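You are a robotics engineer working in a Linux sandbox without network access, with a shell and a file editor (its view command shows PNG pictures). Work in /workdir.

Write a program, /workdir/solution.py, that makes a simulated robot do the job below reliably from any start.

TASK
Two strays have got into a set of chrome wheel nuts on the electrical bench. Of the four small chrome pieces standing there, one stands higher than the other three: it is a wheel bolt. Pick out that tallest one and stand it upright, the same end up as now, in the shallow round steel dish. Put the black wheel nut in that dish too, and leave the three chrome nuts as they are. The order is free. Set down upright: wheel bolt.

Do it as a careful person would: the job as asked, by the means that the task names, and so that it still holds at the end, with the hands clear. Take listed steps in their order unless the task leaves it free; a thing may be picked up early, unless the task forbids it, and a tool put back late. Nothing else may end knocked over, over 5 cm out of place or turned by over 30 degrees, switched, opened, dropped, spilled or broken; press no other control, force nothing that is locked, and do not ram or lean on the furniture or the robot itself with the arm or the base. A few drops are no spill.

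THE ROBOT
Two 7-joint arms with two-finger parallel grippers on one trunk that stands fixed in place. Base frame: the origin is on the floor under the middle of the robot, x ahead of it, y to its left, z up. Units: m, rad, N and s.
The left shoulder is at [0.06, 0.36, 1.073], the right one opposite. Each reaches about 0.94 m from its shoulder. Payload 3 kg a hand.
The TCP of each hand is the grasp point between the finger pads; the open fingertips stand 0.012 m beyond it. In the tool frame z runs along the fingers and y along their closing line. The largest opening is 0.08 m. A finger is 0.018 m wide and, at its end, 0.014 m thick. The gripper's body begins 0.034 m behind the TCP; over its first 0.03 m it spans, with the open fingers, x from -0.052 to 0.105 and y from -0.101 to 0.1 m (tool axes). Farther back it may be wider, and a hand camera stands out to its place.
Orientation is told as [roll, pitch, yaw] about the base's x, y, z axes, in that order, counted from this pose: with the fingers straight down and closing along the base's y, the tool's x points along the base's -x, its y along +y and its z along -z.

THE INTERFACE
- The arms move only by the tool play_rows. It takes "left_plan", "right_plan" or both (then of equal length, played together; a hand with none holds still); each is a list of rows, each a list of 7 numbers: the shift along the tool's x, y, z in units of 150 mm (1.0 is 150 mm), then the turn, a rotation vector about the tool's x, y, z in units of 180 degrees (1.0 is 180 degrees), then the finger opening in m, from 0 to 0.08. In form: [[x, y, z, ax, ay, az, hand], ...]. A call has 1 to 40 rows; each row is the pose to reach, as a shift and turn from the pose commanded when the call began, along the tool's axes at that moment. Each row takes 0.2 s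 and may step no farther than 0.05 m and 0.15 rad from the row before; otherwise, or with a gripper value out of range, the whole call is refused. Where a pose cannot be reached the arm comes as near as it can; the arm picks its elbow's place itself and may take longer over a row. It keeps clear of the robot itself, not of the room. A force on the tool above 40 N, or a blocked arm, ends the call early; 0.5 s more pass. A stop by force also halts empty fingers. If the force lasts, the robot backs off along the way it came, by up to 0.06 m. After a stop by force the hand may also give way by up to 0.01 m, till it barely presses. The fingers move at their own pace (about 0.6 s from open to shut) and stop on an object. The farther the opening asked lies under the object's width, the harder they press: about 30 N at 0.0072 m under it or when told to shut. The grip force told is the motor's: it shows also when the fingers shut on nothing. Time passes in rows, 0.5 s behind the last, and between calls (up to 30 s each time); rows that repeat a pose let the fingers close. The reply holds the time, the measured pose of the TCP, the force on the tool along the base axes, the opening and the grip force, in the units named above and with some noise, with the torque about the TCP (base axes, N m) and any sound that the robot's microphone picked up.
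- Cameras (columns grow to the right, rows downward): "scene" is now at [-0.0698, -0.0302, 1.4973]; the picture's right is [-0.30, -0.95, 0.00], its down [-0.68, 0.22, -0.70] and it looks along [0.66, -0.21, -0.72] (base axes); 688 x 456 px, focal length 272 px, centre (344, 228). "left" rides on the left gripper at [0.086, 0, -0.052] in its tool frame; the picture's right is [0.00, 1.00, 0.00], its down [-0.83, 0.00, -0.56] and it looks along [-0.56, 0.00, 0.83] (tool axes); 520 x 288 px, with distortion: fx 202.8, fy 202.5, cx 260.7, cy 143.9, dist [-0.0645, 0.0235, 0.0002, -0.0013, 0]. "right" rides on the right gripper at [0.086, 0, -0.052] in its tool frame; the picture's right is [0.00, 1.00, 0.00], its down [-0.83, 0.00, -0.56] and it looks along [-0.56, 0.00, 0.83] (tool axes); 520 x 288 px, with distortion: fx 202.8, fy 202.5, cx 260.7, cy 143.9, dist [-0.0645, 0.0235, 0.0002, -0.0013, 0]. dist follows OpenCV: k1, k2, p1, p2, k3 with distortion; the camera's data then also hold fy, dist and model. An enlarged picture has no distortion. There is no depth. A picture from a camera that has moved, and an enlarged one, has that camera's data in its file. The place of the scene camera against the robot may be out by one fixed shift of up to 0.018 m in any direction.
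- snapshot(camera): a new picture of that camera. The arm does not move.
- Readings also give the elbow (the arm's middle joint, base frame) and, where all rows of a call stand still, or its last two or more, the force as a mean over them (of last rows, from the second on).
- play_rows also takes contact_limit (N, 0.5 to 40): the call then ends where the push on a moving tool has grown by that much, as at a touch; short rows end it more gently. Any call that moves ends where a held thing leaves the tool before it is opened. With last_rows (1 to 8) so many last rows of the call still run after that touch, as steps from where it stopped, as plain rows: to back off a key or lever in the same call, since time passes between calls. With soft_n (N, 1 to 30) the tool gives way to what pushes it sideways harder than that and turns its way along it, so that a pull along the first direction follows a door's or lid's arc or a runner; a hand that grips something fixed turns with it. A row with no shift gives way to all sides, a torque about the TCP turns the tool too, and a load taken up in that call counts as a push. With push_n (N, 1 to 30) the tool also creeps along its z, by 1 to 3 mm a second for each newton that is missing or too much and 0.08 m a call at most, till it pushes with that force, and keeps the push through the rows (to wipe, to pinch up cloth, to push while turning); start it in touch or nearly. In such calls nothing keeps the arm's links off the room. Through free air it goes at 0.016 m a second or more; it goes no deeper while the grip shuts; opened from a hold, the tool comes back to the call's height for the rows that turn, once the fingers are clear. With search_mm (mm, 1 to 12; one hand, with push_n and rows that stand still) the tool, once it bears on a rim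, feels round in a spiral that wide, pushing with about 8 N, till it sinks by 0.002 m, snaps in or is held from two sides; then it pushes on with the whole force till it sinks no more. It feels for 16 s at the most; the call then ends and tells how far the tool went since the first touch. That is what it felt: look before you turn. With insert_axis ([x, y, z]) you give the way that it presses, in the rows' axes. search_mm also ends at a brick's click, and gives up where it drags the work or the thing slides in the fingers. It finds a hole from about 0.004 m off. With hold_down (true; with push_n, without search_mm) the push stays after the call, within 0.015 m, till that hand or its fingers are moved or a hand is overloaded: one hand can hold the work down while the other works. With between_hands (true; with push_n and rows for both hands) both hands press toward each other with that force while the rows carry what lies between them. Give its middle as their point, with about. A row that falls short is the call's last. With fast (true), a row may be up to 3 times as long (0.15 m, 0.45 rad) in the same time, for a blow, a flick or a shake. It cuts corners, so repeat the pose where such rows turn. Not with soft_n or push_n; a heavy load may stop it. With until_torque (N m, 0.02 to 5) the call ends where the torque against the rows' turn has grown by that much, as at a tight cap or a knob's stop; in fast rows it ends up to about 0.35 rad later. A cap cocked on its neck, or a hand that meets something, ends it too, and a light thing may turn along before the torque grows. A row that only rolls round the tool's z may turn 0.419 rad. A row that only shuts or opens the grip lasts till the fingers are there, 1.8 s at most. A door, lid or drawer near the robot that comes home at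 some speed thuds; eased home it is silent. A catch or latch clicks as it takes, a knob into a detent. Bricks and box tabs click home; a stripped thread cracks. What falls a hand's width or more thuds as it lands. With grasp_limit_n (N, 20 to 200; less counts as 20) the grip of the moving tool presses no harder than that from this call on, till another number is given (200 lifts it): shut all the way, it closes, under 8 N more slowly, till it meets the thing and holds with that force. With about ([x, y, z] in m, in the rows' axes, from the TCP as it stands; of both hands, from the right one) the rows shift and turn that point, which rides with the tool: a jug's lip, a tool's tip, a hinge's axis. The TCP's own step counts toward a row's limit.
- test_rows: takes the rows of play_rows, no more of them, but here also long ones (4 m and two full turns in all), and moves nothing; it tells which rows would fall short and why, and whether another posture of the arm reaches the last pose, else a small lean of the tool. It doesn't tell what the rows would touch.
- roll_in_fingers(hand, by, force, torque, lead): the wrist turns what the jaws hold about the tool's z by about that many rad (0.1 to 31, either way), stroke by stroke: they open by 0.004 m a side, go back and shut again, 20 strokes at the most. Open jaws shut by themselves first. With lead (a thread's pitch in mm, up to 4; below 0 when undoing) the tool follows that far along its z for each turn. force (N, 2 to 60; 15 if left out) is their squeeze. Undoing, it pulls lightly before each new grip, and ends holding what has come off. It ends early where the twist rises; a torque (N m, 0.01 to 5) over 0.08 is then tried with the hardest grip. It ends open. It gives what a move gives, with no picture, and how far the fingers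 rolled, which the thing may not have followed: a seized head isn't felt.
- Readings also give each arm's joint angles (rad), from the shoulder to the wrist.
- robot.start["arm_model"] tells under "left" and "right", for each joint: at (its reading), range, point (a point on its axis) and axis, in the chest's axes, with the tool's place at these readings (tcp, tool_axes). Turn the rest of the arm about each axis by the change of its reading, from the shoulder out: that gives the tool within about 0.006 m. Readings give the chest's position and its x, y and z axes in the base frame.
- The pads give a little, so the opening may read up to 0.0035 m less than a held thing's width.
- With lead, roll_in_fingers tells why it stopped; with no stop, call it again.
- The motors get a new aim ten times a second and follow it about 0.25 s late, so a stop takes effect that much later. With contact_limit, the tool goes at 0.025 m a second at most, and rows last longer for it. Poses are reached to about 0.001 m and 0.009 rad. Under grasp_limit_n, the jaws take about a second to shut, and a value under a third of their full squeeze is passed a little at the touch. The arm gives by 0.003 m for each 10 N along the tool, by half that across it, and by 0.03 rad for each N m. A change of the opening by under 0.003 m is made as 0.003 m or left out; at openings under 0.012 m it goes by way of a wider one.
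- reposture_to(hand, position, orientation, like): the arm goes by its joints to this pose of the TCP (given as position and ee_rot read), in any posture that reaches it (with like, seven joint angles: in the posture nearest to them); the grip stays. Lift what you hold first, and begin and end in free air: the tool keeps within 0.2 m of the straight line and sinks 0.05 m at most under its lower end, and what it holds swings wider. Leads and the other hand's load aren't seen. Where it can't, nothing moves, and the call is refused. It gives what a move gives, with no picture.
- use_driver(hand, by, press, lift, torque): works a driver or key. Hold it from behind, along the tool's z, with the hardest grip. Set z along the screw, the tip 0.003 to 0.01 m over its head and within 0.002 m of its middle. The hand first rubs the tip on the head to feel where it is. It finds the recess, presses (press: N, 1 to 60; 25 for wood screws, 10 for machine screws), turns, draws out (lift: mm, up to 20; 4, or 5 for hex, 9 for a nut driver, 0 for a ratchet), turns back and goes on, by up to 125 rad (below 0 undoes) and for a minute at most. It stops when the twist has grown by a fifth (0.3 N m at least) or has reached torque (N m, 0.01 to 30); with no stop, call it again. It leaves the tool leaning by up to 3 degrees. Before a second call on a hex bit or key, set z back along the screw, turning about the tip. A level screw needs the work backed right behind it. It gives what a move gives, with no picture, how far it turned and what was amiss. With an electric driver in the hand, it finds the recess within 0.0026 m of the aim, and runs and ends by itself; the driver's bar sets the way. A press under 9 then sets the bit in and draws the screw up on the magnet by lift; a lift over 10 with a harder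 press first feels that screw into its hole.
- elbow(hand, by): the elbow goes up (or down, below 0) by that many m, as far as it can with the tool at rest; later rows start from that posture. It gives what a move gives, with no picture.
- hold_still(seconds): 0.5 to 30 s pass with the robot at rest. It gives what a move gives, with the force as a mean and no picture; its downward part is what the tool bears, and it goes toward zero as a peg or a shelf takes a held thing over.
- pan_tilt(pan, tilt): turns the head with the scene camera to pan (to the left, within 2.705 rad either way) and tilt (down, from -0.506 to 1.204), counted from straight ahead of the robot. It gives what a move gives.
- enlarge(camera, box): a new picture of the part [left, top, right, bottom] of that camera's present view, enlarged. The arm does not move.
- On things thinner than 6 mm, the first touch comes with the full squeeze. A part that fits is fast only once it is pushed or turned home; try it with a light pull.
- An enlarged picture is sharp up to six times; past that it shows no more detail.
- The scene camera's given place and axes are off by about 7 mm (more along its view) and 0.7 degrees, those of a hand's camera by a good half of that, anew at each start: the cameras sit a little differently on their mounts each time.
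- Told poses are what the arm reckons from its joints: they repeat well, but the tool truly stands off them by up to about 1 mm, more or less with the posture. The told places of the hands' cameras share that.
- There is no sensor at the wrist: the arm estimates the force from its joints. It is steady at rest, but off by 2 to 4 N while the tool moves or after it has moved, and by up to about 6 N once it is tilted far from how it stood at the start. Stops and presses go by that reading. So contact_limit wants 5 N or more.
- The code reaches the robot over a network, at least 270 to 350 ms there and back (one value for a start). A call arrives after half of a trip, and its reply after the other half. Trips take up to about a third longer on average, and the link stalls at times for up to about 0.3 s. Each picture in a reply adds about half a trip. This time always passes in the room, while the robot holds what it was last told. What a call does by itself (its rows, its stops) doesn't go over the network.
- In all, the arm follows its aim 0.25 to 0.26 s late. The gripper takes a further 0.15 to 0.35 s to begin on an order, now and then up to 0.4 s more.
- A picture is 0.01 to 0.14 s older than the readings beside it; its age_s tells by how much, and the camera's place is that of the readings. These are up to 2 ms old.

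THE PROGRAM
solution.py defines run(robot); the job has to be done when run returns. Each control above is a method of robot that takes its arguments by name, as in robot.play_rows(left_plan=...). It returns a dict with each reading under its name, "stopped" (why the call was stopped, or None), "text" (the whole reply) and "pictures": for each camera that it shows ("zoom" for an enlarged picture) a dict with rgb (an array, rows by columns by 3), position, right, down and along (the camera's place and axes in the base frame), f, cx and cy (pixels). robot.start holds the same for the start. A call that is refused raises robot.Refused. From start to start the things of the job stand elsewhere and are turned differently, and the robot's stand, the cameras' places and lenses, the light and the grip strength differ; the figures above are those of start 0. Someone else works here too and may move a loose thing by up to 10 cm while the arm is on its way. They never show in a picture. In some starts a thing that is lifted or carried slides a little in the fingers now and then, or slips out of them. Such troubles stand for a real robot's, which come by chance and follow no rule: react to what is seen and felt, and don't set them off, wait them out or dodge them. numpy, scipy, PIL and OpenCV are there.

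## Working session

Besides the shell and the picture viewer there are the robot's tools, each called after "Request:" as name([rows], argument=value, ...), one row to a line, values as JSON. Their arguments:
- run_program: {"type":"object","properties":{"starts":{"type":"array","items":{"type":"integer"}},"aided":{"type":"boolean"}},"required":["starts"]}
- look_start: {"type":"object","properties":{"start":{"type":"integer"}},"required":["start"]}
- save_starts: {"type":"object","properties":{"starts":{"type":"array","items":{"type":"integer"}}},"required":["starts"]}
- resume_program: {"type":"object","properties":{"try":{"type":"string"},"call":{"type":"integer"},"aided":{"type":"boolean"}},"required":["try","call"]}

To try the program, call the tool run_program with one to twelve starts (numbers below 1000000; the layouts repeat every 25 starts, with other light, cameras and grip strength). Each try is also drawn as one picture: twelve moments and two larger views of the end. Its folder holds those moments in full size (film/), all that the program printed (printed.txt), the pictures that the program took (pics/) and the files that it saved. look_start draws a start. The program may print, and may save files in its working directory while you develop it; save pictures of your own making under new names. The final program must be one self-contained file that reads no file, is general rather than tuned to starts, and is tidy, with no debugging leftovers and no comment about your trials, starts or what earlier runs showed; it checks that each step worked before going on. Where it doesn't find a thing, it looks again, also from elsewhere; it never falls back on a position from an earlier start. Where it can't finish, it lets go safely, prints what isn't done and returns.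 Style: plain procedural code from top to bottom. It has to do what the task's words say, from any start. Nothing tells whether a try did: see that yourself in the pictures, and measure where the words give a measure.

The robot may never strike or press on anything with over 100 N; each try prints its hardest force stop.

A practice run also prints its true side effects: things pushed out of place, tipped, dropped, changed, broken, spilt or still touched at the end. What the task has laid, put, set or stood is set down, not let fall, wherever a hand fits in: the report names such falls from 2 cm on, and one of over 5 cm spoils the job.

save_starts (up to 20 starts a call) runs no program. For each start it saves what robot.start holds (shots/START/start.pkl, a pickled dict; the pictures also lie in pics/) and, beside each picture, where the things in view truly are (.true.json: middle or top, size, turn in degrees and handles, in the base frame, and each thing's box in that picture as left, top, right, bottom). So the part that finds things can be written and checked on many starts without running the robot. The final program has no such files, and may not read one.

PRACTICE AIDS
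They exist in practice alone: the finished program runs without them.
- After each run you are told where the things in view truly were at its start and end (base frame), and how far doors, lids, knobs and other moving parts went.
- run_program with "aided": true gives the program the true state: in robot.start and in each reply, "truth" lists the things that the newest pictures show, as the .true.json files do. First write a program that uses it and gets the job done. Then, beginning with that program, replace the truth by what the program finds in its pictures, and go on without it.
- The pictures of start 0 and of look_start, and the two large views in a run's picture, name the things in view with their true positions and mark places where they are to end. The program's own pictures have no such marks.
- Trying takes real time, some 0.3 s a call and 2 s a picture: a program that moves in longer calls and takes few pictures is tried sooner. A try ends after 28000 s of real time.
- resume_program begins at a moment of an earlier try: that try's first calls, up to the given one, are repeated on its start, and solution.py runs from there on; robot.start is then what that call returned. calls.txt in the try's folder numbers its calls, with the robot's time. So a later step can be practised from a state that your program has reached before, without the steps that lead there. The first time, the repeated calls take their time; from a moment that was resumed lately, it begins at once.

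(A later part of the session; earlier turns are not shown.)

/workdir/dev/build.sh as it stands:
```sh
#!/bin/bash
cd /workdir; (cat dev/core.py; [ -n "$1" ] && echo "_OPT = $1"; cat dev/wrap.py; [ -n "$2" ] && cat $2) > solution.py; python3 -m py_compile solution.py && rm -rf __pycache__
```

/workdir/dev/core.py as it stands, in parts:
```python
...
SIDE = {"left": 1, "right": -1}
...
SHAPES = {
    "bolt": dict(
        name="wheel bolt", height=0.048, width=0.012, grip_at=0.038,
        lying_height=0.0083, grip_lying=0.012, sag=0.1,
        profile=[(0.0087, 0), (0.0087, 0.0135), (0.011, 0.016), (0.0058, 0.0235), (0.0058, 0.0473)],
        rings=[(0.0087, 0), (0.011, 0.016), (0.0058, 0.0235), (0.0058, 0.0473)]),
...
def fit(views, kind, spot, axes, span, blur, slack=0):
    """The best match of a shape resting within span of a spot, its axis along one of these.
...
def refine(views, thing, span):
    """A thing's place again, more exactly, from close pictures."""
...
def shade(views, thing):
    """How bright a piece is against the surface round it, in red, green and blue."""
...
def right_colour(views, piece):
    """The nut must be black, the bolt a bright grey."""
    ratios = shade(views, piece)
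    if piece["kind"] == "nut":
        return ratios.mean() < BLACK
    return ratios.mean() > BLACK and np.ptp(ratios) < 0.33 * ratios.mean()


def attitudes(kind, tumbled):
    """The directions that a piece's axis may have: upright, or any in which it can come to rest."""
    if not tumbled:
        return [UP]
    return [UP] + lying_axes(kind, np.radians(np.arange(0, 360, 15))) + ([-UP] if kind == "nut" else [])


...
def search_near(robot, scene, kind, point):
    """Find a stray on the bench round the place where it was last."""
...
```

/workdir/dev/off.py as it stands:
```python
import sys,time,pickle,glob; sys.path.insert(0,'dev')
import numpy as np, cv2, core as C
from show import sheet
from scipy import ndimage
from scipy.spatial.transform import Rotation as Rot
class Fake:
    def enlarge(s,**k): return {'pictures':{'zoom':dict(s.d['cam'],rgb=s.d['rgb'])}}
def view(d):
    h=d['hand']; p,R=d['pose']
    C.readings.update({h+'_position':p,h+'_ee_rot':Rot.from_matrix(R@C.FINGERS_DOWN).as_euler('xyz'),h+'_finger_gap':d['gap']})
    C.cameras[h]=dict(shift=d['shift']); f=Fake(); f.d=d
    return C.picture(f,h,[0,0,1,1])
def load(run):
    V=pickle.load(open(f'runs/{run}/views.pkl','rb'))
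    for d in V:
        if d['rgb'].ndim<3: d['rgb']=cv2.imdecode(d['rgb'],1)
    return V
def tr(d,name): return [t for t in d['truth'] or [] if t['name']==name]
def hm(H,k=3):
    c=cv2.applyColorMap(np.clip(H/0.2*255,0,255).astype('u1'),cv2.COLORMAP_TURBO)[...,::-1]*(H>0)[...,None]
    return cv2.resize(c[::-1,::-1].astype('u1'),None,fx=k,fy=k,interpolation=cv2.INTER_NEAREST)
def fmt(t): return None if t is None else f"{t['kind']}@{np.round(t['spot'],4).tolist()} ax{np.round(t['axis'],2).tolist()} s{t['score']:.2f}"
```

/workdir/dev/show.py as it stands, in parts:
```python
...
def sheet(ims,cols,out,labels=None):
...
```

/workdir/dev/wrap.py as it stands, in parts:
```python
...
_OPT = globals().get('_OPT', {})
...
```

```bash
cd /workdir && ls runs/015_start53/pics | wc -l; ls runs/015_start53/pics | sed -n 1,12p; ls runs/015_start53/pics | tail -5; cat dev/show.py; cat runs/015_start53/pics/$(ls runs/015_start53/pics | grep json | sed -n 60p); echo; grep -v "enlarge" runs/015_start56/calls.txt | sed -n 60,170p | awk '{printf "%s:%s:%s ", $1,$2,substr($4,1,4)}'; cat /tmp/p2.py /tmp/p3.py
```

```text
416
000_left.json
000_left.png
000_right.json
000_right.png
000_scene.json
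000_scene.png
007_zoom.json
007_zoom.png
008_zoom.json
008_zoom.png
010_zoom.json
010_zoom.png
599_zoom.png
601_zoom.json
601_zoom.png
603_zoom.json
603_zoom.png
import sys,pickle,cv2,numpy as np
def sheet(ims,cols,out,labels=None):
    h=max(i.shape[0] for i in ims); w=max(i.shape[1] for i in ims)
    W=np.zeros((h*((len(ims)+cols-1)//cols),w*cols,3),np.uint8)
    for k,i in enumerate(ims):
        if i.ndim==2: i=np.dstack([i]*3)
        i=np.ascontiguousarray(i).copy()
        if labels: cv2.putText(i,labels[k],(3,12),0,0.4,(255,255,0))
        W[k//cols*h:k//cols*h+i.shape[0],k%cols*w:k%cols*w+i.shape[1]]=i
    cv2.imwrite(out,W[...,::-1])
if __name__=='__main__':
    V=pickle.load(open(sys.argv[1]+'/views.pkl','rb'))
    idx=eval(sys.argv[2])
    sheet([V[i]['rgb'] for i in idx],3,'view/a.png',[f"{i} {V[i]['tag']} {V[i]['hand']}" for i in idx])
{"position": [0.6832, -0.3123, 1.2324], "right": [-0.0012, -1.0, -0.0005], "down": [-1.0, 0.0012, 0.0006], "along": [-0.0006, 0.0005, -1.0], "f": 953.7, "cx": 593.8, "cy": 172.8, "age_s": 0.038}
96:135.6:play 97:138.4:repo 98:139.4:play 99:142.3:repo 100:144.1:play 102:146.3:play 104:149.3:play 106:166.7:repo 107:168.5:play 109:170.8:play 111:173.0:play 113:177.8:repo 114:178.8:play 115:181.9:repo 116:183.7:play 117:184.0:test 118:186.4:play 120:188.5:play 121:192.3:play 123:194.4:play 124:199.2:play 126:200.7:play 127:202.6:play 128:204.2:play 129:206.0:play 130:207.8:play 131:209.7:repo 132:211.3:play 134:214.3:play 136:216.7:play 138:226.4:repo 139:227.6:play 140:227.8:test 141:230.4:play 143:233.2:play 144:237.0:play 146:238.9:play 147:240.7:play 149:242.2:play 150:244.0:play 151:248.2:play 152:249.6:play 153:251.4:play 154:253.2:play 155:255.3:repo 156:256.8:play 158:259.1:play 160:261.2:play 162:270.9:repo 163:271.9:play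 164:272.2:test 165:274.8:play 167:276.8:play 168:280.8:play 170:282.9:play 171:284.5:play 172:286.1:play 173:287.9:play 174:289.7:play 175:291.1:repo 176:292.8:play 178:295.2:play 180:297.4:play 182:319.4:repo 183:320.4:play 185:322.7:play 187:325.7:play 189:330.0:repo 190:331.0:play 191:331.3:test 192:334.4:play 194:336.7:play 195:340.7:play 197:342.8:play 198:344.5:play 199:346.1:play 200:347.9:play 201:349.9:play 202:351.3:repo 203:352.9:play 205:355.2:play 207:357.4:play 209:381.2:repo 210:383.0:play 212:385.2:play 214:387.5:play 216:390.2:repo 217:391.2:play 219:393.4:play 221:396.6:play 223:400.8:repo 224:401.8:play 226:404.1:play 228:406.3:play 230:409.4:repo 231:410.4:play 233:413.4:play 235:415.6:play 237:419.3:repo 238:421.1:play 240:422.7:play 242:424.5:play 244:428.1:repo 245:429.1:play 247:430.8:play 249:432.4:play 251:436.0:repo 252:437.0:play 254:438.6:play 256:440.3:play 258:444.0:repo import sys; sys.path.insert(0,'/workdir/dev')
from off import *
def scene_of(run,k=0):
    sc=pickle.load(open(f'runs/{run}/scenes.pkl','rb'))[k]; H=sc['H']*0.005
    solid=(np.arange(56)*0.005<H[...,None]+0.001)&(H[...,None]>0)
    f=(ndimage.distance_transform_edt(~solid)-ndimage.distance_transform_edt(solid))*0.005
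    return dict(sc,field=f-np.sign(f)*0.0025,failed=[],strays=dict(sc['strays']))
def show(sc,p,r):
    k=p['kind']; h=C.hold_of(p,r['pick'],r['endwise'])
    c=[1000*C.clearance(sc,r['hand'],q[None],k,h['width']+m,hh)[0] for q,m,hh in ((r['pick'],C.APPROACH_MARGIN,None),(r['place'],C.RELEASE_MARGIN,h))]
    return f"{k} {r['aim']} {r['hand']} cost {r['cost']:.2f} pickh {np.degrees(r['pick'][3]):.0f} L {np.degrees(r['pick'][4]):.0f} place {np.round(1000*(r['place'][:2]-sc['dish']['spot'][:2]))} h {np.degrees(r['place'][3]):.0f} L {np.degrees(r['place'][4]):.0f} short {r['short']} room {c[0]:.1f} {c[1]:.1f} stretch {C.stretch(r['hand'],r['place']):.3f}"
if __name__=='__main__':
    sc=scene_of('011_start6'); sc['dish']=dict(sc['dish'],spot=np.array([0.916,0.073,0.86]))
    for dz in (0,0.008,0.012,0.016,0.02): print(dz,C.clearance(sc,'left',np.array([[0.9271,0.073,0.899+dz,-3.665,-0.785]]),'nut',0.021))
    for run in sys.argv[1:]:
        sc=scene_of(run); t=time.time(); print(run,np.round(sc['dish']['spot'],3))
        for k in C.STRAYS:
            p=sc['strays'][k]; P=C.plans_for(sc,p,'dish',0.001)
            if not P: print('   none',k); continue
            print('  ',show(sc,p,P[0]),f'{time.time()-t:.1f}s')
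            sc['strays'][k]=dict(p,spot=np.r_[P[0]['place'][:2],0.874])
import sys; sys.path.insert(0,'/tmp')
from p2 import *
import collections
rng=np.random.default_rng(int(sys.argv[3]) if len(sys.argv)>3 else 0); kind=sys.argv[1]; where=sys.argv[2]
runs=['010_start0']+[f'011_start{k}' for k in (26,2,3,4,5,6)]+[f'013_start{k}' for k in range(7,15)]
def first(sc,p):
    direct="stand" if p["kind"]=="bolt" and not C.standing(p["axis"]) else "dish"
    for least in (0.001,-0.004):
        for aim in [direct] if sc['turned']==p['kind'] else [direct,'turn']:
            P=C.plans_for(sc,p,aim,least)
            if P: return P[0]
tally=collections.Counter()
for run in runs:
    base=scene_of(run)
    for rep in range(3):
        sc=dict(base,strays=dict(base['strays']),turned=None); D=sc['dish']['spot']; p0=sc['strays'][kind]
        if kind=='bolt': sc['strays']['nut']=dict(sc['strays']['nut'],spot=np.r_[C.plans_for(sc,sc['strays']['nut'],'dish',0.001)[0]['place'][:2],0.874])
        while True:
            ax=C.lying_axes(kind,rng.uniform(0,6.28,1))[0]
            if where=='bench': sp=p0['spot']+(D-p0['spot'])*rng.uniform(0,0.9)+np.r_[rng.normal(0,0.035,2),0]
            else: sp=D+np.r_[rng.uniform(-0.04,0.04,2),0.014]
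            p=dict(kind=kind,spot=sp,axis=ax,score=1); core=np.linspace(*C.core_of(p),5)
            if C.distance(sc,core,kind,where!='bench').min()>0.008 and sp[0]>sc['front']+0.01 and (where=='bench')==(C.apart(sp,D)>0.05): break
        seq=[]; d0=f"{run[4:]} D{np.round(D[:2],2)} {np.round(sp[:2]-(D[:2] if where!='bench' else 0),3)} ax{np.round(ax[:2],1)}"
        for step in range(4):
            sc['strays'][kind]=p; r=first(sc,p)
            if r is None: seq.append('NONE'); break
            h=C.hold_of(p,r['pick'],r['endwise']); A=C.tool_axes(r['place']); mid=r['place'][:3]+A@h['middle']; ax=A@h['axis']
            t=show(sc,p,r).split('room')[1].split('str')[0]
            seq.append(f"{r['aim']}{'E' if r['endwise'] else ''}{'S' if r['short'] else ''}({np.degrees(r['pick'][4]):.0f};{t.strip()})"); sc['turned']=kind if r['aim']=='turn' else None
            if r['aim']=='dish': break
            p=dict(p,spot=np.r_[mid[:2],0.86],axis=C.UP if C.standing(ax) else ax)
        tally[' '.join(s.split('(')[0] for s in seq)]+=1
        if 'NONE' in seq or len(sys.argv)>4: print(d0,seq)
print(tally)
```

```bash
cd /workdir && cat > /tmp/q1.py <<'E'
import sys,glob,cv2,json,numpy as np
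sys.path.insert(0,'/workdir/dev')
from show import sheet
run=sys.argv[1]; idx=eval(sys.argv[2])
ims=[];lab=[]
for i in idx:
    f=f'runs/{run}/pics/{i:03d}_zoom.png'
    im=cv2.imread(f)
    if im is None: continue
    j=json.load(open(f[:-3]+'json'))
    ims.append(cv2.resize(im[...,::-1],(420,232))); lab.append(f"{i} {np.round(j['position'],2).tolist()}")
sheet(ims,3,'view/a.png',lab)
E
python /tmp/q1.py 015_start53 "[197,200,208,210,212,217,219,221,224,226,228,304,305,307,309]"; cp view/a.png view/b.png;  python /tmp/q1.py 015_start56 "[166,169,177,179,181,184,186,188,193,196,204,206,208,211,213,215,218,220]"
```

```text
[ WARN:0@0.017] global loadsave.cpp:275 findDecoder imread_('runs/015_start53/pics/200_zoom.png'): can't open/read file: check file path/integrity
[ WARN:0@0.017] global loadsave.cpp:275 findDecoder imread_('runs/015_start53/pics/208_zoom.png'): can't open/read file: check file path/integrity
[ WARN:0@0.017] global loadsave.cpp:275 findDecoder imread_('runs/015_start53/pics/210_zoom.png'): can't open/read file: check file path/integrity
[ WARN:0@0.017] global loadsave.cpp:275 findDecoder imread_('runs/015_start53/pics/212_zoom.png'): can't open/read file: check file path/integrity
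[ WARN:0@0.017] global loadsave.cpp:275 findDecoder imread_('runs/015_start53/pics/217_zoom.png'): can't open/read file: check file path/integrity
[ WARN:0@0.028] global loadsave.cpp:275 findDecoder imread_('runs/015_start53/pics/224_zoom.png'): can't open/read file: check file path/integrity
[ WARN:0@0.028] global loadsave.cpp:275 findDecoder imread_('runs/015_start53/pics/226_zoom.png'): can't open/read file: check file path/integrity
[ WARN:0@0.028] global loadsave.cpp:275 findDecoder imread_('runs/015_start53/pics/228_zoom.png'): can't open/read file: check file path/integrity
[ WARN:0@0.028] global loadsave.cpp:275 findDecoder imread_('runs/015_start53/pics/304_zoom.png'): can't open/read file: check file path/integrity
[ WARN:0@0.009] global loadsave.cpp:275 findDecoder imread_('runs/015_start56/pics/166_zoom.png'): can't open/read file: check file path/integrity
[ WARN:0@0.009] global loadsave.cpp:275 findDecoder imread_('runs/015_start56/pics/169_zoom.png'): can't open/read file: check file path/integrity
[ WARN:0@0.009] global loadsave.cpp:275 findDecoder imread_('runs/015_start56/pics/177_zoom.png'): can't open/read file: check file path/integrity
[ WARN:0@0.009] global loadsave.cpp:275 findDecoder imread_('runs/015_start56/pics/179_zoom.png'): can't open/read file: check file path/integrity
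[ WARN:0@0.009] global loadsave.cpp:275 findDecoder imread_('runs/015_start56/pics/181_zoom.png'): can't open/read file: check file path/integrity
[ WARN:0@0.009] global loadsave.cpp:275 findDecoder imread_('runs/015_start56/pics/184_zoom.png'): can't open/read file: check file path/integrity
[ WARN:0@0.009] global loadsave.cpp:275 findDecoder imread_('runs/015_start56/pics/186_zoom.png'): can't open/read file: check file path/integrity
[ WARN:0@0.009] global loadsave.cpp:275 findDecoder imread_('runs/015_start56/pics/188_zoom.png'): can't open/read file: check file path/integrity
[ WARN:0@0.009] global loadsave.cpp:275 findDecoder imread_('runs/015_start56/pics/193_zoom.png'): can't open/read file: check file path/integrity
[ WARN:0@0.009] global loadsave.cpp:275 findDecoder imread_('runs/015_start56/pics/196_zoom.png'): can't open/read file: check file path/integrity
[ WARN:0@0.009] global loadsave.cpp:275 findDecoder imread_('runs/015_start56/pics/204_zoom.png'): can't open/read file: check file path/integrity
[ WARN:0@0.009] global loadsave.cpp:275 findDecoder imread_('runs/015_start56/pics/206_zoom.png'): can't open/read file: check file path/integrity
[ WARN:0@0.009] global loadsave.cpp:275 findDecoder imread_('runs/015_start56/pics/208_zoom.png'): can't open/read file: check file path/integrity
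[ WARN:0@0.015] global loadsave.cpp:275 findDecoder imread_('runs/015_start56/pics/213_zoom.png'): can't open/read file: check file path/integrity
[ WARN:0@0.021] global loadsave.cpp:275 findDecoder imread_('runs/015_start56/pics/218_zoom.png'): can't open/read file: check file path/integrity
[ WARN:0@0.021] global loadsave.cpp:275 findDecoder imread_('runs/015_start56/pics/220_zoom.png'): can't open/read file: check file path/integrity
```

View /workdir/view/b.png

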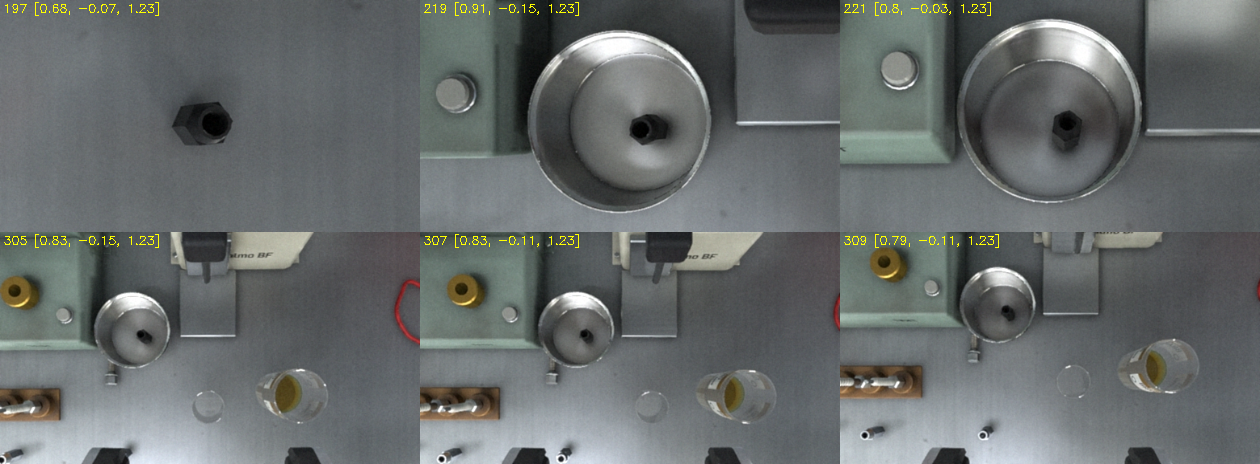

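View /workdir/view/a.png

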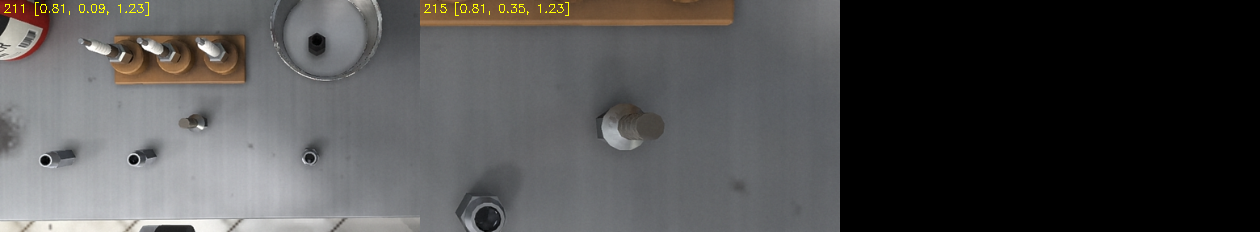

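```bash
cd /workdir && cat > /tmp/q1.py <<'E'
import sys,glob,cv2,json,numpy as np
sys.path.insert(0,'/workdir/dev')
from show import sheet
run=sys.argv[1]; calls=eval(sys.argv[2])
F=sorted(glob.glob(f'runs/{run}/pics/*_zoom.png'))
E=[int(l.split()[0]) for l in open(f'runs/{run}/calls.txt') if 'enlarge' in l]
ims=[];lab=[]
for i in calls:
    f=F[E.index(i)]
    im=cv2.imread(f); j=json.load(open(f[:-3]+'json'))
    ims.append(cv2.resize(im[...,::-1],(420,232))); lab.append(f"{i} {np.round(j['position'],2).tolist()}")
sheet(ims,3,'view/a.png',lab)
E
python /tmp/q1.py 015_start53 "[197,200,208,210,212,217,219,221,224,226,228]"; cp view/a.png view/b.png;  python /tmp/q1.py 015_start56 "[166,169,177,179,181,184,186,188,193,196,204,206,208,211,213,215,218,220]"
```

```text
(no output)
```

View /workdir/view/b.png

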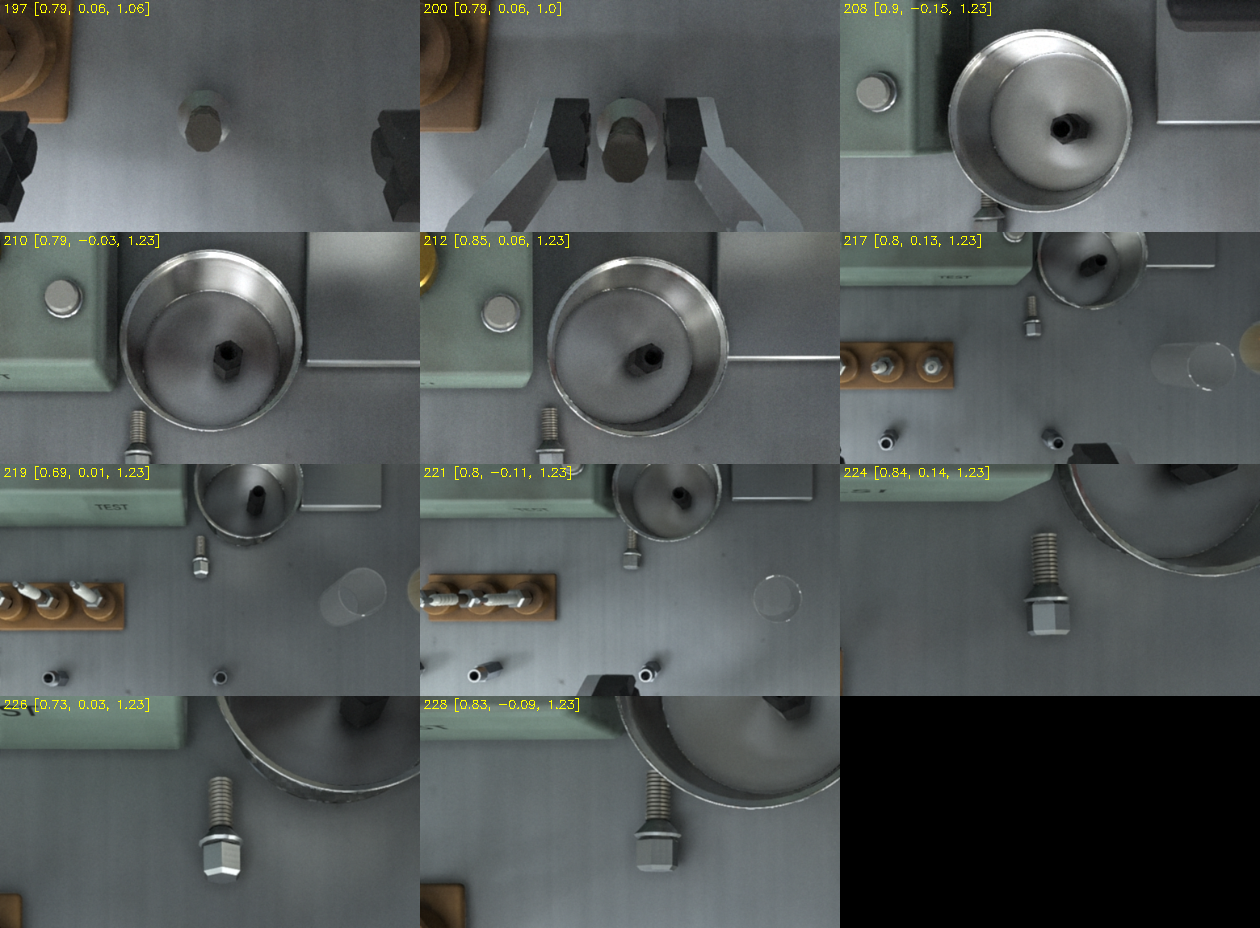

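View /workdir/view/a.png

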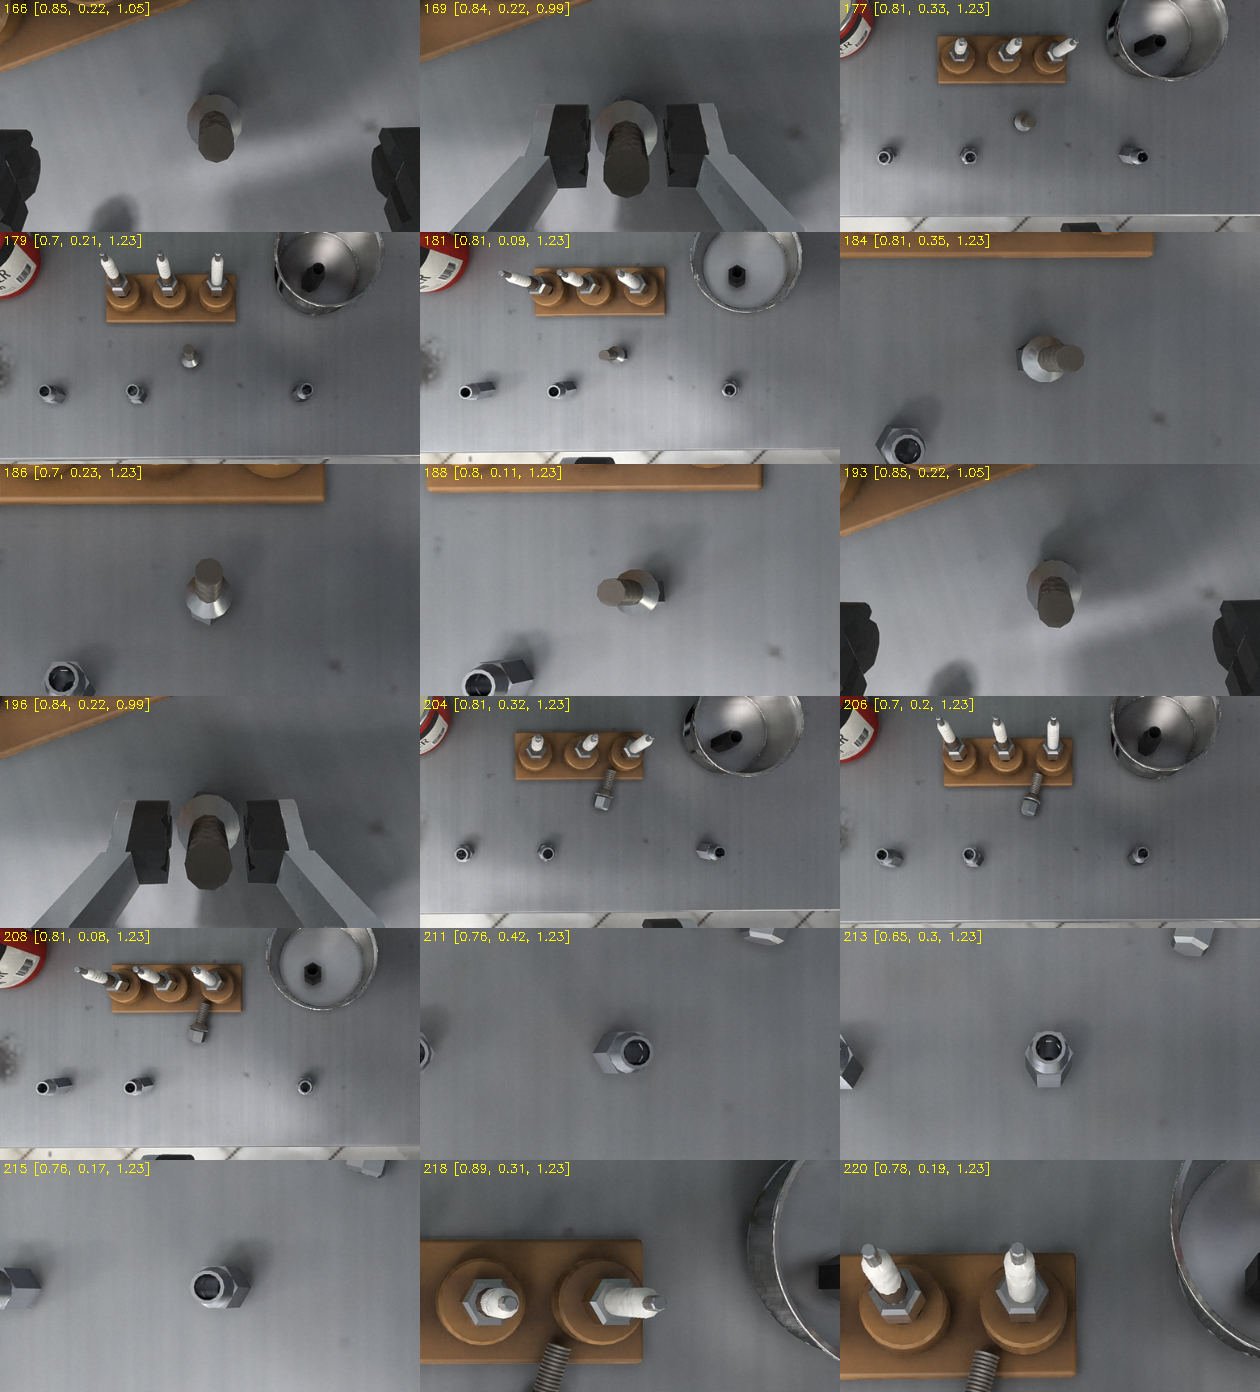

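```bash
cd /workdir && cat dev/x_drop.py && cat > dev/x_resume.py <<'E'

# ---- practice: begin from a resumed moment
_run1 = _run
def _run(robot):
    st = dict(robot.start); pics = {}
    for h in SIDE:
        z = robot.r.snapshot(camera=h); pics[h] = z['pictures'][h]; st.update({k: v for k, v in z.items() if k != 'pictures'})
    robot.start = dict(st, pictures=pics)
    if _OPT.get('near'):
        sv = survey
        def once(rb, n):
            sc = sv(rb, n)
            if sc and n == 0: search_near(rb, sc, 'bolt', np.array(_OPT['near']))
            return sc
        globals()['survey'] = once
    _run1(robot)
E
dev/build.sh "{'set':{'MAX_STEPS':0,'MAX_SURVEYS':1},'near':[0.812,0.215]}" dev/x_resume.py
```

```text
_carry = carry
_dropped = set()
def carry(robot, scene, hand, hold, end):
    kind = hold['kind']
    if kind in _dropped or kind not in _OPT['drop']:
        return _carry(robot, scene, hand, hold, end)
    rng = np.random.default_rng(int(readings['clock'] * 100))
    poses = route(scene, hand, hold, pose_now(hand), end)
    where = _OPT['drop'][kind]
    if where == 'bench':
        ok = np.flatnonzero(apart(poses, scene['dish']['spot']) > 0.095)
        poses = poses[:max(3, int(rng.uniform(0.3, 1) * ok.max()))]
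    if not follow(robot, hand, poses, 0.0): return False
    _dropped.add(kind)
    for _ in range(200):
        p = poses[-1].copy(); p[3] += rng.uniform(-1.4, 1.4); p[4] += rng.choice([-1, 1]) * 0.7
        if where == 'dish': p[:2] = scene['dish']['spot'][:2] + rng.normal(0, 0.012, 2)
        p = clear_heights(scene, hand, p[None], kind, 0.04, hold)[0]
        if abs(p[4]) < 1.1 and stretch(hand, p) < REACH and -3.5 < twist(hand, p) < 1.9: break
    move(robot, hand, np.r_[poses[-1][:2], max(p[2], poses[-1][2]) + 0.03, poses[-1][3:]], 0.0)
    move(robot, hand, p + 0.03 * RISE, 0.0); move(robot, hand, p, 0.0)
    set_fingers(robot, hand, 0.04); _log('FORCED DROP', kind, np.round(p, 3).tolist())
    return False
```

Request:
resume_program(try="015_start56", call=202, aided=true)

```text
start 56: the program ran to its end; ended at 601 s after 147 calls; force stops 0; side effects: wheel bolt tipped; wheel bolt was let fall 4 cm into its place; picture: runs/016_start56/film.png
truly, at the start (base frame, m): wheel bolt middle [0.811, 0.227, 0.884], turned -38.0 degrees; top dish top [0.916, 0.073, 0.874], turned 43.0 degrees; black wheel nut middle [0.796, -0.045, 0.875], turned 168.0 degrees; chrome wheel nut middle [0.77, 0.392, 0.875], turned 0.0 degrees; chrome wheel nut middle [0.77, 0.292, 0.875], turned 0.0 degrees; sooty spark plug middle [0.89, 0.305, 0.907], turned 0.0 degrees; sooty spark plug middle [0.89, 0.25, 0.907], turned 0.0 degrees; chrome wheel nut middle [0.77, 0.092, 0.875], turned 0.0 degrees; new spark plug middle [0.89, 0.195, 0.907], turned 0.0 degrees; spark plug stand middle [0.89, 0.25, 0.871], turned -90.0 degrees
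truly, at the end (base frame, m): wheel bolt middle [0.846, 0.219, 0.87], turned -99.0 degrees; top dish top [0.916, 0.073, 0.874], turned 43.0 degrees; black wheel nut middle [0.901, 0.083, 0.889], turned 150.0 degrees; chrome wheel nut middle [0.77, 0.392, 0.875], turned 0.0 degrees; rusty long bolt middle [0.79, 0.685, 0.87], turned -90.0 degrees; motorcycle battery middle [0.89, -0.65, 0.919], turned -90.0 degrees; chrome wheel nut middle [0.77, 0.292, 0.875], turned 0.0 degrees; red charger clip middle [0.885, -0.52, 0.871], turned -90.0 degrees; rusty long bolt middle [0.847, 0.685, 0.87], turned -84.0 degrees; degreaser dab can middle [0.94, 0.46, 0.897], turned -90.0 degrees
truly, parts that move: blast guard turns from 0 (shut) to 100 (open) degrees: -0 at the start, -0 to -0 on the way, -0 at the end; plug blast key slides from 0 (shut) to 4 (open) mm: -0 at the start, -0 to -0 on the way, -0 at the end; fluid tester probe slides from 0 (shut) to 70 (open) mm: 0 at the start, 0 to 0 on the way, 0 at the end; plug spark key slides from 0 (shut) to 4 (open) mm: -0 at the start, -0 to -0 on the way, -0 at the end; fluid test key slides from 0 (shut) to 4 (open) mm: -0 at the start, -0 to -0 on the way, -0 at the end; bulbs drawer slides from 0 (shut) to 374 (open) mm: 0 at the start, 0 to 0 on the way, 0 at the end; spark plugs drawer slides from 0 (shut) to 374 (open) mm: 0 at the start, 0 to 0 on the way, 0 at the end; grinder stop key slides from 0 (shut) to 4 (open) mm: -0 at the start, -0 to -0 on the way, -0 at the end
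Not done: the black wheel nut was not seen set down in the dish as asked.
Not done: the wheel bolt was not seen set down in the dish as asked.
```

Request:
resume_program(try="015_start53", call=206, aided=true)

```text
start 53: the program ran to its end; ended at 632 s after 156 calls; force stops 0; side effects: wheel bolt tipped; wheel bolt was let fall 5 cm into its place; picture: runs/017_start53/film.png
truly, at the start (base frame, m): wheel bolt middle [0.764, 0.062, 0.884], turned -74.0 degrees; top dish top [0.914, -0.03, 0.874], turned 86.0 degrees; black wheel nut middle [0.683, -0.303, 0.875], turned -19.0 degrees; chrome wheel nut middle [0.699, 0.2, 0.875], turned 0.0 degrees; sooty spark plug middle [0.79, 0.2, 0.907], turned 0.0 degrees; new spark plug middle [0.79, 0.145, 0.907], turned 0.0 degrees; sooty spark plug middle [0.79, 0.255, 0.907], turned 0.0 degrees; chrome wheel nut middle [0.699, 0.3, 0.875], turned 0.0 degrees; spark plug stand middle [0.79, 0.2, 0.871], turned -90.0 degrees; chrome wheel nut middle [0.699, 0.0, 0.875], turned 0.0 degrees; brake fluid sample jar middle [0.81, -0.27, 0.915], turned -90.0 degrees; blast guard middle [0.959, 0.28, 0.997], turned to -0.0 degrees (shut 0.0, open 100.0); red charger clip middle [0.785, -0.57, 0.871], turned -90.0 degrees; sample cup middle [0.79, -0.15, 0.89], turned 0.0 degrees; degreaser dab can middle [0.84, 0.41, 0.897], turned -90.0 degrees
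truly, at the end (base frame, m): wheel bolt middle [0.85, 0.023, 0.868], turned -99.0 degrees; top dish top [0.913, -0.03, 0.874], turned 88.0 degrees; black wheel nut middle [0.907, -0.042, 0.889], turned 21.0 degrees; rusty long bolt middle [0.69, 0.635, 0.87], turned -90.0 degrees; red charger clip middle [0.785, -0.57, 0.871], turned -90.0 degrees; rusty long bolt middle [0.747, 0.635, 0.87], turned -84.0 degrees; motorcycle battery middle [0.79, -0.7, 0.919], turned -90.0 degrees; degreaser dab can middle [0.84, 0.41, 0.897], turned -90.0 degrees; chrome wheel nut middle [0.699, 0.3, 0.875], turned 0.0 degrees; grinder wheels middle [0.97, 0.63, 1.01], turned to 0.0 degrees (shut 0.0, open 360.0); brake fluid sample jar middle [0.81, -0.27, 0.915], turned -90.0 degrees; sooty spark plug middle [0.79, 0.255, 0.907], turned 0.0 degrees
truly, parts that move: blast guard turns from 0 (shut) to 100 (open) degrees: -0 at the start, -0 to -0 on the way, -0 at the end; plug blast key slides from 0 (shut) to 4 (open) mm: -0 at the start, -0 to -0 on the way, -0 at the end; grinder wheels turns from 0 (shut) to 360 (open) degrees: 0 at the start, 0 to 0 on the way, 0 at the end; grinder stop key slides from 0 (shut) to 4 (open) mm: -0 at the start, -0 to -0 on the way, -0 at the end; plug spark key slides from 0 (shut) to 4 (open) mm: -0 at the start, -0 to -0 on the way, -0 at the end; fluid tester probe slides from 0 (shut) to 70 (open) mm: 0 at the start, 0 to 0 on the way, 0 at the end; grinder start key slides from 0 (shut) to 4 (open) mm: -0 at the start, -0 to -0 on the way, -0 at the end; fluid test key slides from 0 (shut) to 4 (open) mm: -0 at the start, -0 to -0 on the way, -0 at the end
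Not done: the black wheel nut was not seen set down in the dish as asked.
Not done: the wheel bolt was not seen set down in the dish as asked.
```

```bash
cd /workdir; ls runs | tail -4; cut -c1-260 runs/016_start56/log.txt; echo; cut -c1-260 runs/017_start53/log.txt
```

```text
015_start60
015_start61
016_start56
017_start53
 355.3    truth 0 wheel bolt ([0.846, 0.219, 0.87], 86)
 355.3    truth 0 top dish ([0.916, 0.073, 0.874], None)
 355.3    truth 0 black wheel nut ([0.901, 0.083, 0.889], 0)
 355.3 calibrate left [1.5 1.5 3.3] True [0.4s v0]
 394.9 calibrate right [ 5.3  0.8 -3.2] True [0.4s v13]
 439.8 candidates 9 seeds: nut@[0.9036, 0.0841, 0.874] ax[0.0, 0.0, 1.0] s0.92 [2.0s v28]
 439.8 identify nut@[0.9029, 0.0848, 0.874] ax[0.0, 0.0, 1.0] s0.87 shade [0.22, 0.21, 0.22] asnut 0.87 [2.0s v28]
 439.8 candidates 9 seeds:  [4.6s v28]
 439.8 identify none bolt [4.6s v28]
 439.8 inspect_dish dish@[0.9184, 0.0743, 0.86] ax[0.0, 0.0, 1.0] s0.78 [6.9s v28]
 439.8 candidates 42 seeds: bolt@[0.7718, 0.3918, 0.86] ax[0.0, 0.0, 1.0] s0.38 | bolt@[0.7735, 0.2935, 0.86] ax[0.0, 0.0, 1.0] s0.37 | bolt@[0.7735, 0.0917, 0.86] ax[0.0, 0.0, 1.0] s0.32 [0.6s v28]
 457.2 identify none bolt [0.1s v31]
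 466.4 identify none bolt [0.1s v34]
 475.1 identify none bolt [0.1s v37]
 483.6 identify none bolt [0.0s v40]
 483.6 candidates 96 seeds: bolt@[0.7718, 0.3918, 0.86] ax[0.0, 0.0, 1.0] s0.38 | bolt@[0.7735, 0.2935, 0.86] ax[0.0, 0.0, 1.0] s0.37 | bolt@[0.8605, -0.537, 0.86] ax[-0.0, -1.0, -0.1] s0.34 [25.6s v40]
 519.0 identify none bolt [0.5s v43]
 527.2 identify none bolt [0.6s v46]
 541.8 identify none bolt [0.6s v49]
 554.7 identify none bolt [0.7s v52]
 554.7 survey dish@[0.9184, 0.0743, 0.86] ax[0.0, 0.0, 1.0] s0.78 front 0.695 | nut@[0.9029, 0.0848, 0.874] ax[0.0, 0.0, 1.0] s0.87 [50.8s v52]
 565.1 candidates 85 seeds: bolt@[0.9062, 0.196, 0.86] ax[0.0, 0.0, 1.0] s0.40 | bolt@[0.7734, 0.092, 0.86] ax[0.0, 0.0, 1.0] s0.39 | bolt@[0.7726, 0.2944, 0.86] ax[0.0, 0.0, 1.0] s0.38 [22.5s v55]
 595.5 identify bolt@[0.8971, 0.196, 0.86] ax[0.0, 0.0, 1.0] s0.47 shade [1.12, 1.3, 1.47] asnut 0.29 [0.6s v58]
 595.5 search_near bolt@[0.8971, 0.196, 0.86] ax[0.0, 0.0, 1.0] s0.47 [23.2s v58]
 600.4 END

 379.4    truth 0 wheel bolt ([0.85, 0.023, 0.868], 96)
 379.4    truth 0 top dish ([0.913, -0.03, 0.874], None)
 379.4    truth 0 black wheel nut ([0.907, -0.042, 0.889], 0)
 379.4 calibrate left [ 1.3 -4.  -1.2] True [0.3s v0]
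 415.4 calibrate right [1.3 2.5 2. ] True [0.4s v13]
 458.8 candidates 9 seeds: nut@[0.9083, -0.0431, 0.874] ax[0.0, 0.0, 1.0] s0.94 [1.8s v28]
 458.8 identify nut@[0.9083, -0.0431, 0.874] ax[0.0, 0.0, 1.0] s0.81 shade [0.24, 0.23, 0.23] asnut 0.81 [1.9s v28]
 458.8 candidates 9 seeds:  [4.0s v28]
 458.8 identify none bolt [4.0s v28]
 458.8 inspect_dish dish@[0.9139, -0.0311, 0.86] ax[0.0, 0.0, 1.0] s0.79 [6.1s v28]
 458.8 candidates 44 seeds: bolt@[0.6995, 0.2988, 0.86] ax[0.0, 0.0, 1.0] s0.48 | bolt@[0.6995, 0.197, 0.86] ax[0.0, 0.0, 1.0] s0.40 | bolt@[0.7012, -0.0022, 0.86] ax[0.0, 0.0, 1.0] s0.40 [0.5s v28]
 477.6 identify none bolt [0.1s v31]
 485.9 identify none bolt [0.1s v34]
 498.6 identify none bolt [0.1s v37]
 506.6 identify none bolt [0.1s v40]
 506.6 candidates 117 seeds: bolt@[0.6995, 0.2988, 0.86] ax[0.0, 0.0, 1.0] s0.48 | bolt@[0.8535, 0.023, 0.86] ax[1.0, 0.0, -0.1] s0.44 | bolt@[0.6995, 0.197, 0.86] ax[0.0, 0.0, 1.0] s0.40 [30.9s v40]
 548.6 identify none bolt [0.5s v43]
 557.6 identify bolt@[0.8521, 0.023, 0.86] ax[0.99, 0.03, -0.1] s0.61 shade [0.92, 0.9, 0.86] asnut 0.43 [0.7s v46]
 557.6 survey dish@[0.9139, -0.0311, 0.86] ax[0.0, 0.0, 1.0] s0.79 front 0.589 | nut@[0.9083, -0.0431, 0.874] ax[0.0, 0.0, 1.0] s0.81 | bolt@[0.8521, 0.023, 0.86] ax[0.99, 0.03, -0.1] s0.61 [53.8s v46]
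 567.9 candidates 89 seeds: bolt@[0.701, 0.1988, 0.86] ax[0.0, 0.0, 1.0] s0.43 | bolt@[0.7994, 0.1974, 0.86] ax[0.0, 0.0, 1.0] s0.37 | bolt@[0.6996, 0.2986, 0.86] ax[0.0, 0.0, 1.0] s0.36 [21.5s v49]
 598.0 identify none bolt [0.5s v52]
 608.4 identify none bolt [0.6s v55]
 618.9 identify none bolt [0.6s v58]
 627.0 identify bolt@[0.7966, 0.144, 0.86] ax[0.0, 0.0, 1.0] s0.47 shade [1.11, 1.32, 1.51] asnut 0.28 [0.6s v61]
 627.0 search_near bolt@[0.7966, 0.144, 0.86] ax[0.0, 0.0, 1.0] s0.47 [24.1s v61]
 631.9 END
```

```bash
cd /workdir && echo standing; grep -h "identify bolt.*ax\[0.0, 0.0, 1.0\]" runs/01[34]_*/log.txt | sed -E 's/.* s([0-9.]+) shade (\[[^]]*\]) asnut ([0-9.]+).*/\1/' | sort | tr '\n' ' '; echo; echo lying;  grep -h "identify bolt.*-0.1\]" runs/01[2347]_*/log.txt | sed -E 's/.* s([0-9.]+) shade (\[[^]]*\]) asnut ([0-9.]+).*/\1 \2/' | tr '\n' ' '; echo; grep -h "identify bolt.*ax\[0.0, 0.0, 1.0\]" runs/01[34]_*/log.txt | sed -E 's/.* s([0-9.]+) shade (\[[^]]*\]) asnut ([0-9.]+).*/\2/' | python3 -c "
import sys,numpy as np
A=np.array([eval(l) for l in sys.stdin]); r=np.ptp(A,axis=1)/A.mean(1); print(np.round(np.sort(r),2)); print(np.round(np.sort(A.mean(1)),2)); print(np.round(np.sort(A[:,2]/A[:,0]),2))"
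cat > /tmp/q2.py <<'E'
import sys; sys.path.insert(0,'/workdir/dev')
from off import *
V=load('016_start56'); W=[view(V[i]) for i in (53,54,55)]
sp=np.array([0.846,0.219,0.86])
for sag,dz in [(0.1,0),(-0.07,0.002),(-0.2,0.005)]:
    C.SHAPES['bolt']['sag']=sag
    p=C.fit(W,'bolt',sp+dz*C.UP,C.attitudes('bolt',True),0.014,0.0012); print(fmt(p),C.shade(W,p),C.right_colour(W,p), fmt(C.refine(W,p,0.004)))
    p=C.fit(W,'bolt',sp+dz*C.UP,C.attitudes('bolt',True),0.014,0.0012,1); print('  slack',fmt(p))
print([w['f'] for w in W])
sheet([w['rgb'] for w in W],2,'view/a.png')
E
python /tmp/q2.py
```

```text
standing
0.60 0.61 0.62 0.63 0.65 0.65 0.67 0.67 0.67 0.70 0.70 0.71 0.71 0.72 0.73 0.73 0.74 0.75 0.75 0.76 0.76 0.77 0.77 0.77 0.77 0.78 0.79 0.79 0.80 0.81 0.82 0.82 0.83 0.83 0.83 0.83 0.84 0.84 0.85 
lying
0.62 [0.75, 0.73, 0.71] 0.70 [0.92, 0.89, 0.87] 0.59 [0.71, 0.69, 0.67] 0.71 [0.83, 0.81, 0.79] 0.68 [0.97, 0.94, 0.91] 0.64 [0.8, 0.77, 0.75] 0.68 [0.88, 0.86, 0.84] 0.64 [0.77, 0.75, 0.74] 0.70 [0.8, 0.79, 0.77] 0.61 [0.92, 0.9, 0.86] 
[0.01 0.01 0.03 0.04 0.04 0.04 0.04 0.04 0.05 0.05 0.06 0.06 0.06 0.06
 0.06 0.06 0.06 0.06 0.06 0.07 0.07 0.07 0.07 0.07 0.07 0.07 0.07 0.07
 0.07 0.07 0.08 0.08 0.08 0.08 0.08 0.08 0.09 0.09 0.1 ]
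[0.62 0.66 0.66 0.68 0.69 0.7  0.71 0.72 0.73 0.75 0.77 0.8  0.81 0.82
 0.82 0.83 0.83 0.85 0.85 0.85 0.85 0.85 0.85 0.86 0.87 0.87 0.87 0.89
 0.89 0.89 0.9  0.9  0.9  0.91 0.91 0.92 0.93 0.93 0.94]
[0.91 0.91 0.91 0.92 0.92 0.92 0.93 0.93 0.93 0.93 0.93 0.93 0.93 0.93
 0.93 0.93 0.93 0.93 0.94 0.94 0.94 0.94 0.94 0.94 0.94 0.94 0.94 0.95
 0.95 0.95 0.95 0.96 0.96 0.96 0.96 0.96 0.97 0.99 0.99]
bolt@[0.8502, 0.2218, 0.86] ax[0.96, -0.26, -0.1] s0.33 [0.81339759 0.76508235 0.71762014] True bolt@[0.8495, 0.2198, 0.86] ax[0.96, -0.26, -0.1] s0.43
  slack bolt@[0.8502, 0.2204, 0.86] ax[0.96, -0.26, -0.1] s0.39
bolt@[0.8502, 0.2204, 0.862] ax[0.96, -0.26, 0.07] s0.35 [0.79966457 0.79325301 0.73398148] True bolt@[0.8502, 0.2204, 0.862] ax[0.96, -0.26, 0.07] s0.47
  slack bolt@[0.8502, 0.2204, 0.862] ax[0.96, -0.26, 0.07] s0.41
bolt@[0.8488, 0.2204, 0.865] ax[0.95, -0.25, 0.2] s0.35 [0.80167715 0.78004706 0.73885057] True bolt@[0.8488, 0.2197, 0.865] ax[0.93, -0.32, 0.2] s0.44
  slack bolt@[0.8488, 0.2218, 0.865] ax[0.95, -0.25, 0.2] s0.39
[366.7, 365.6, 368.9]
```

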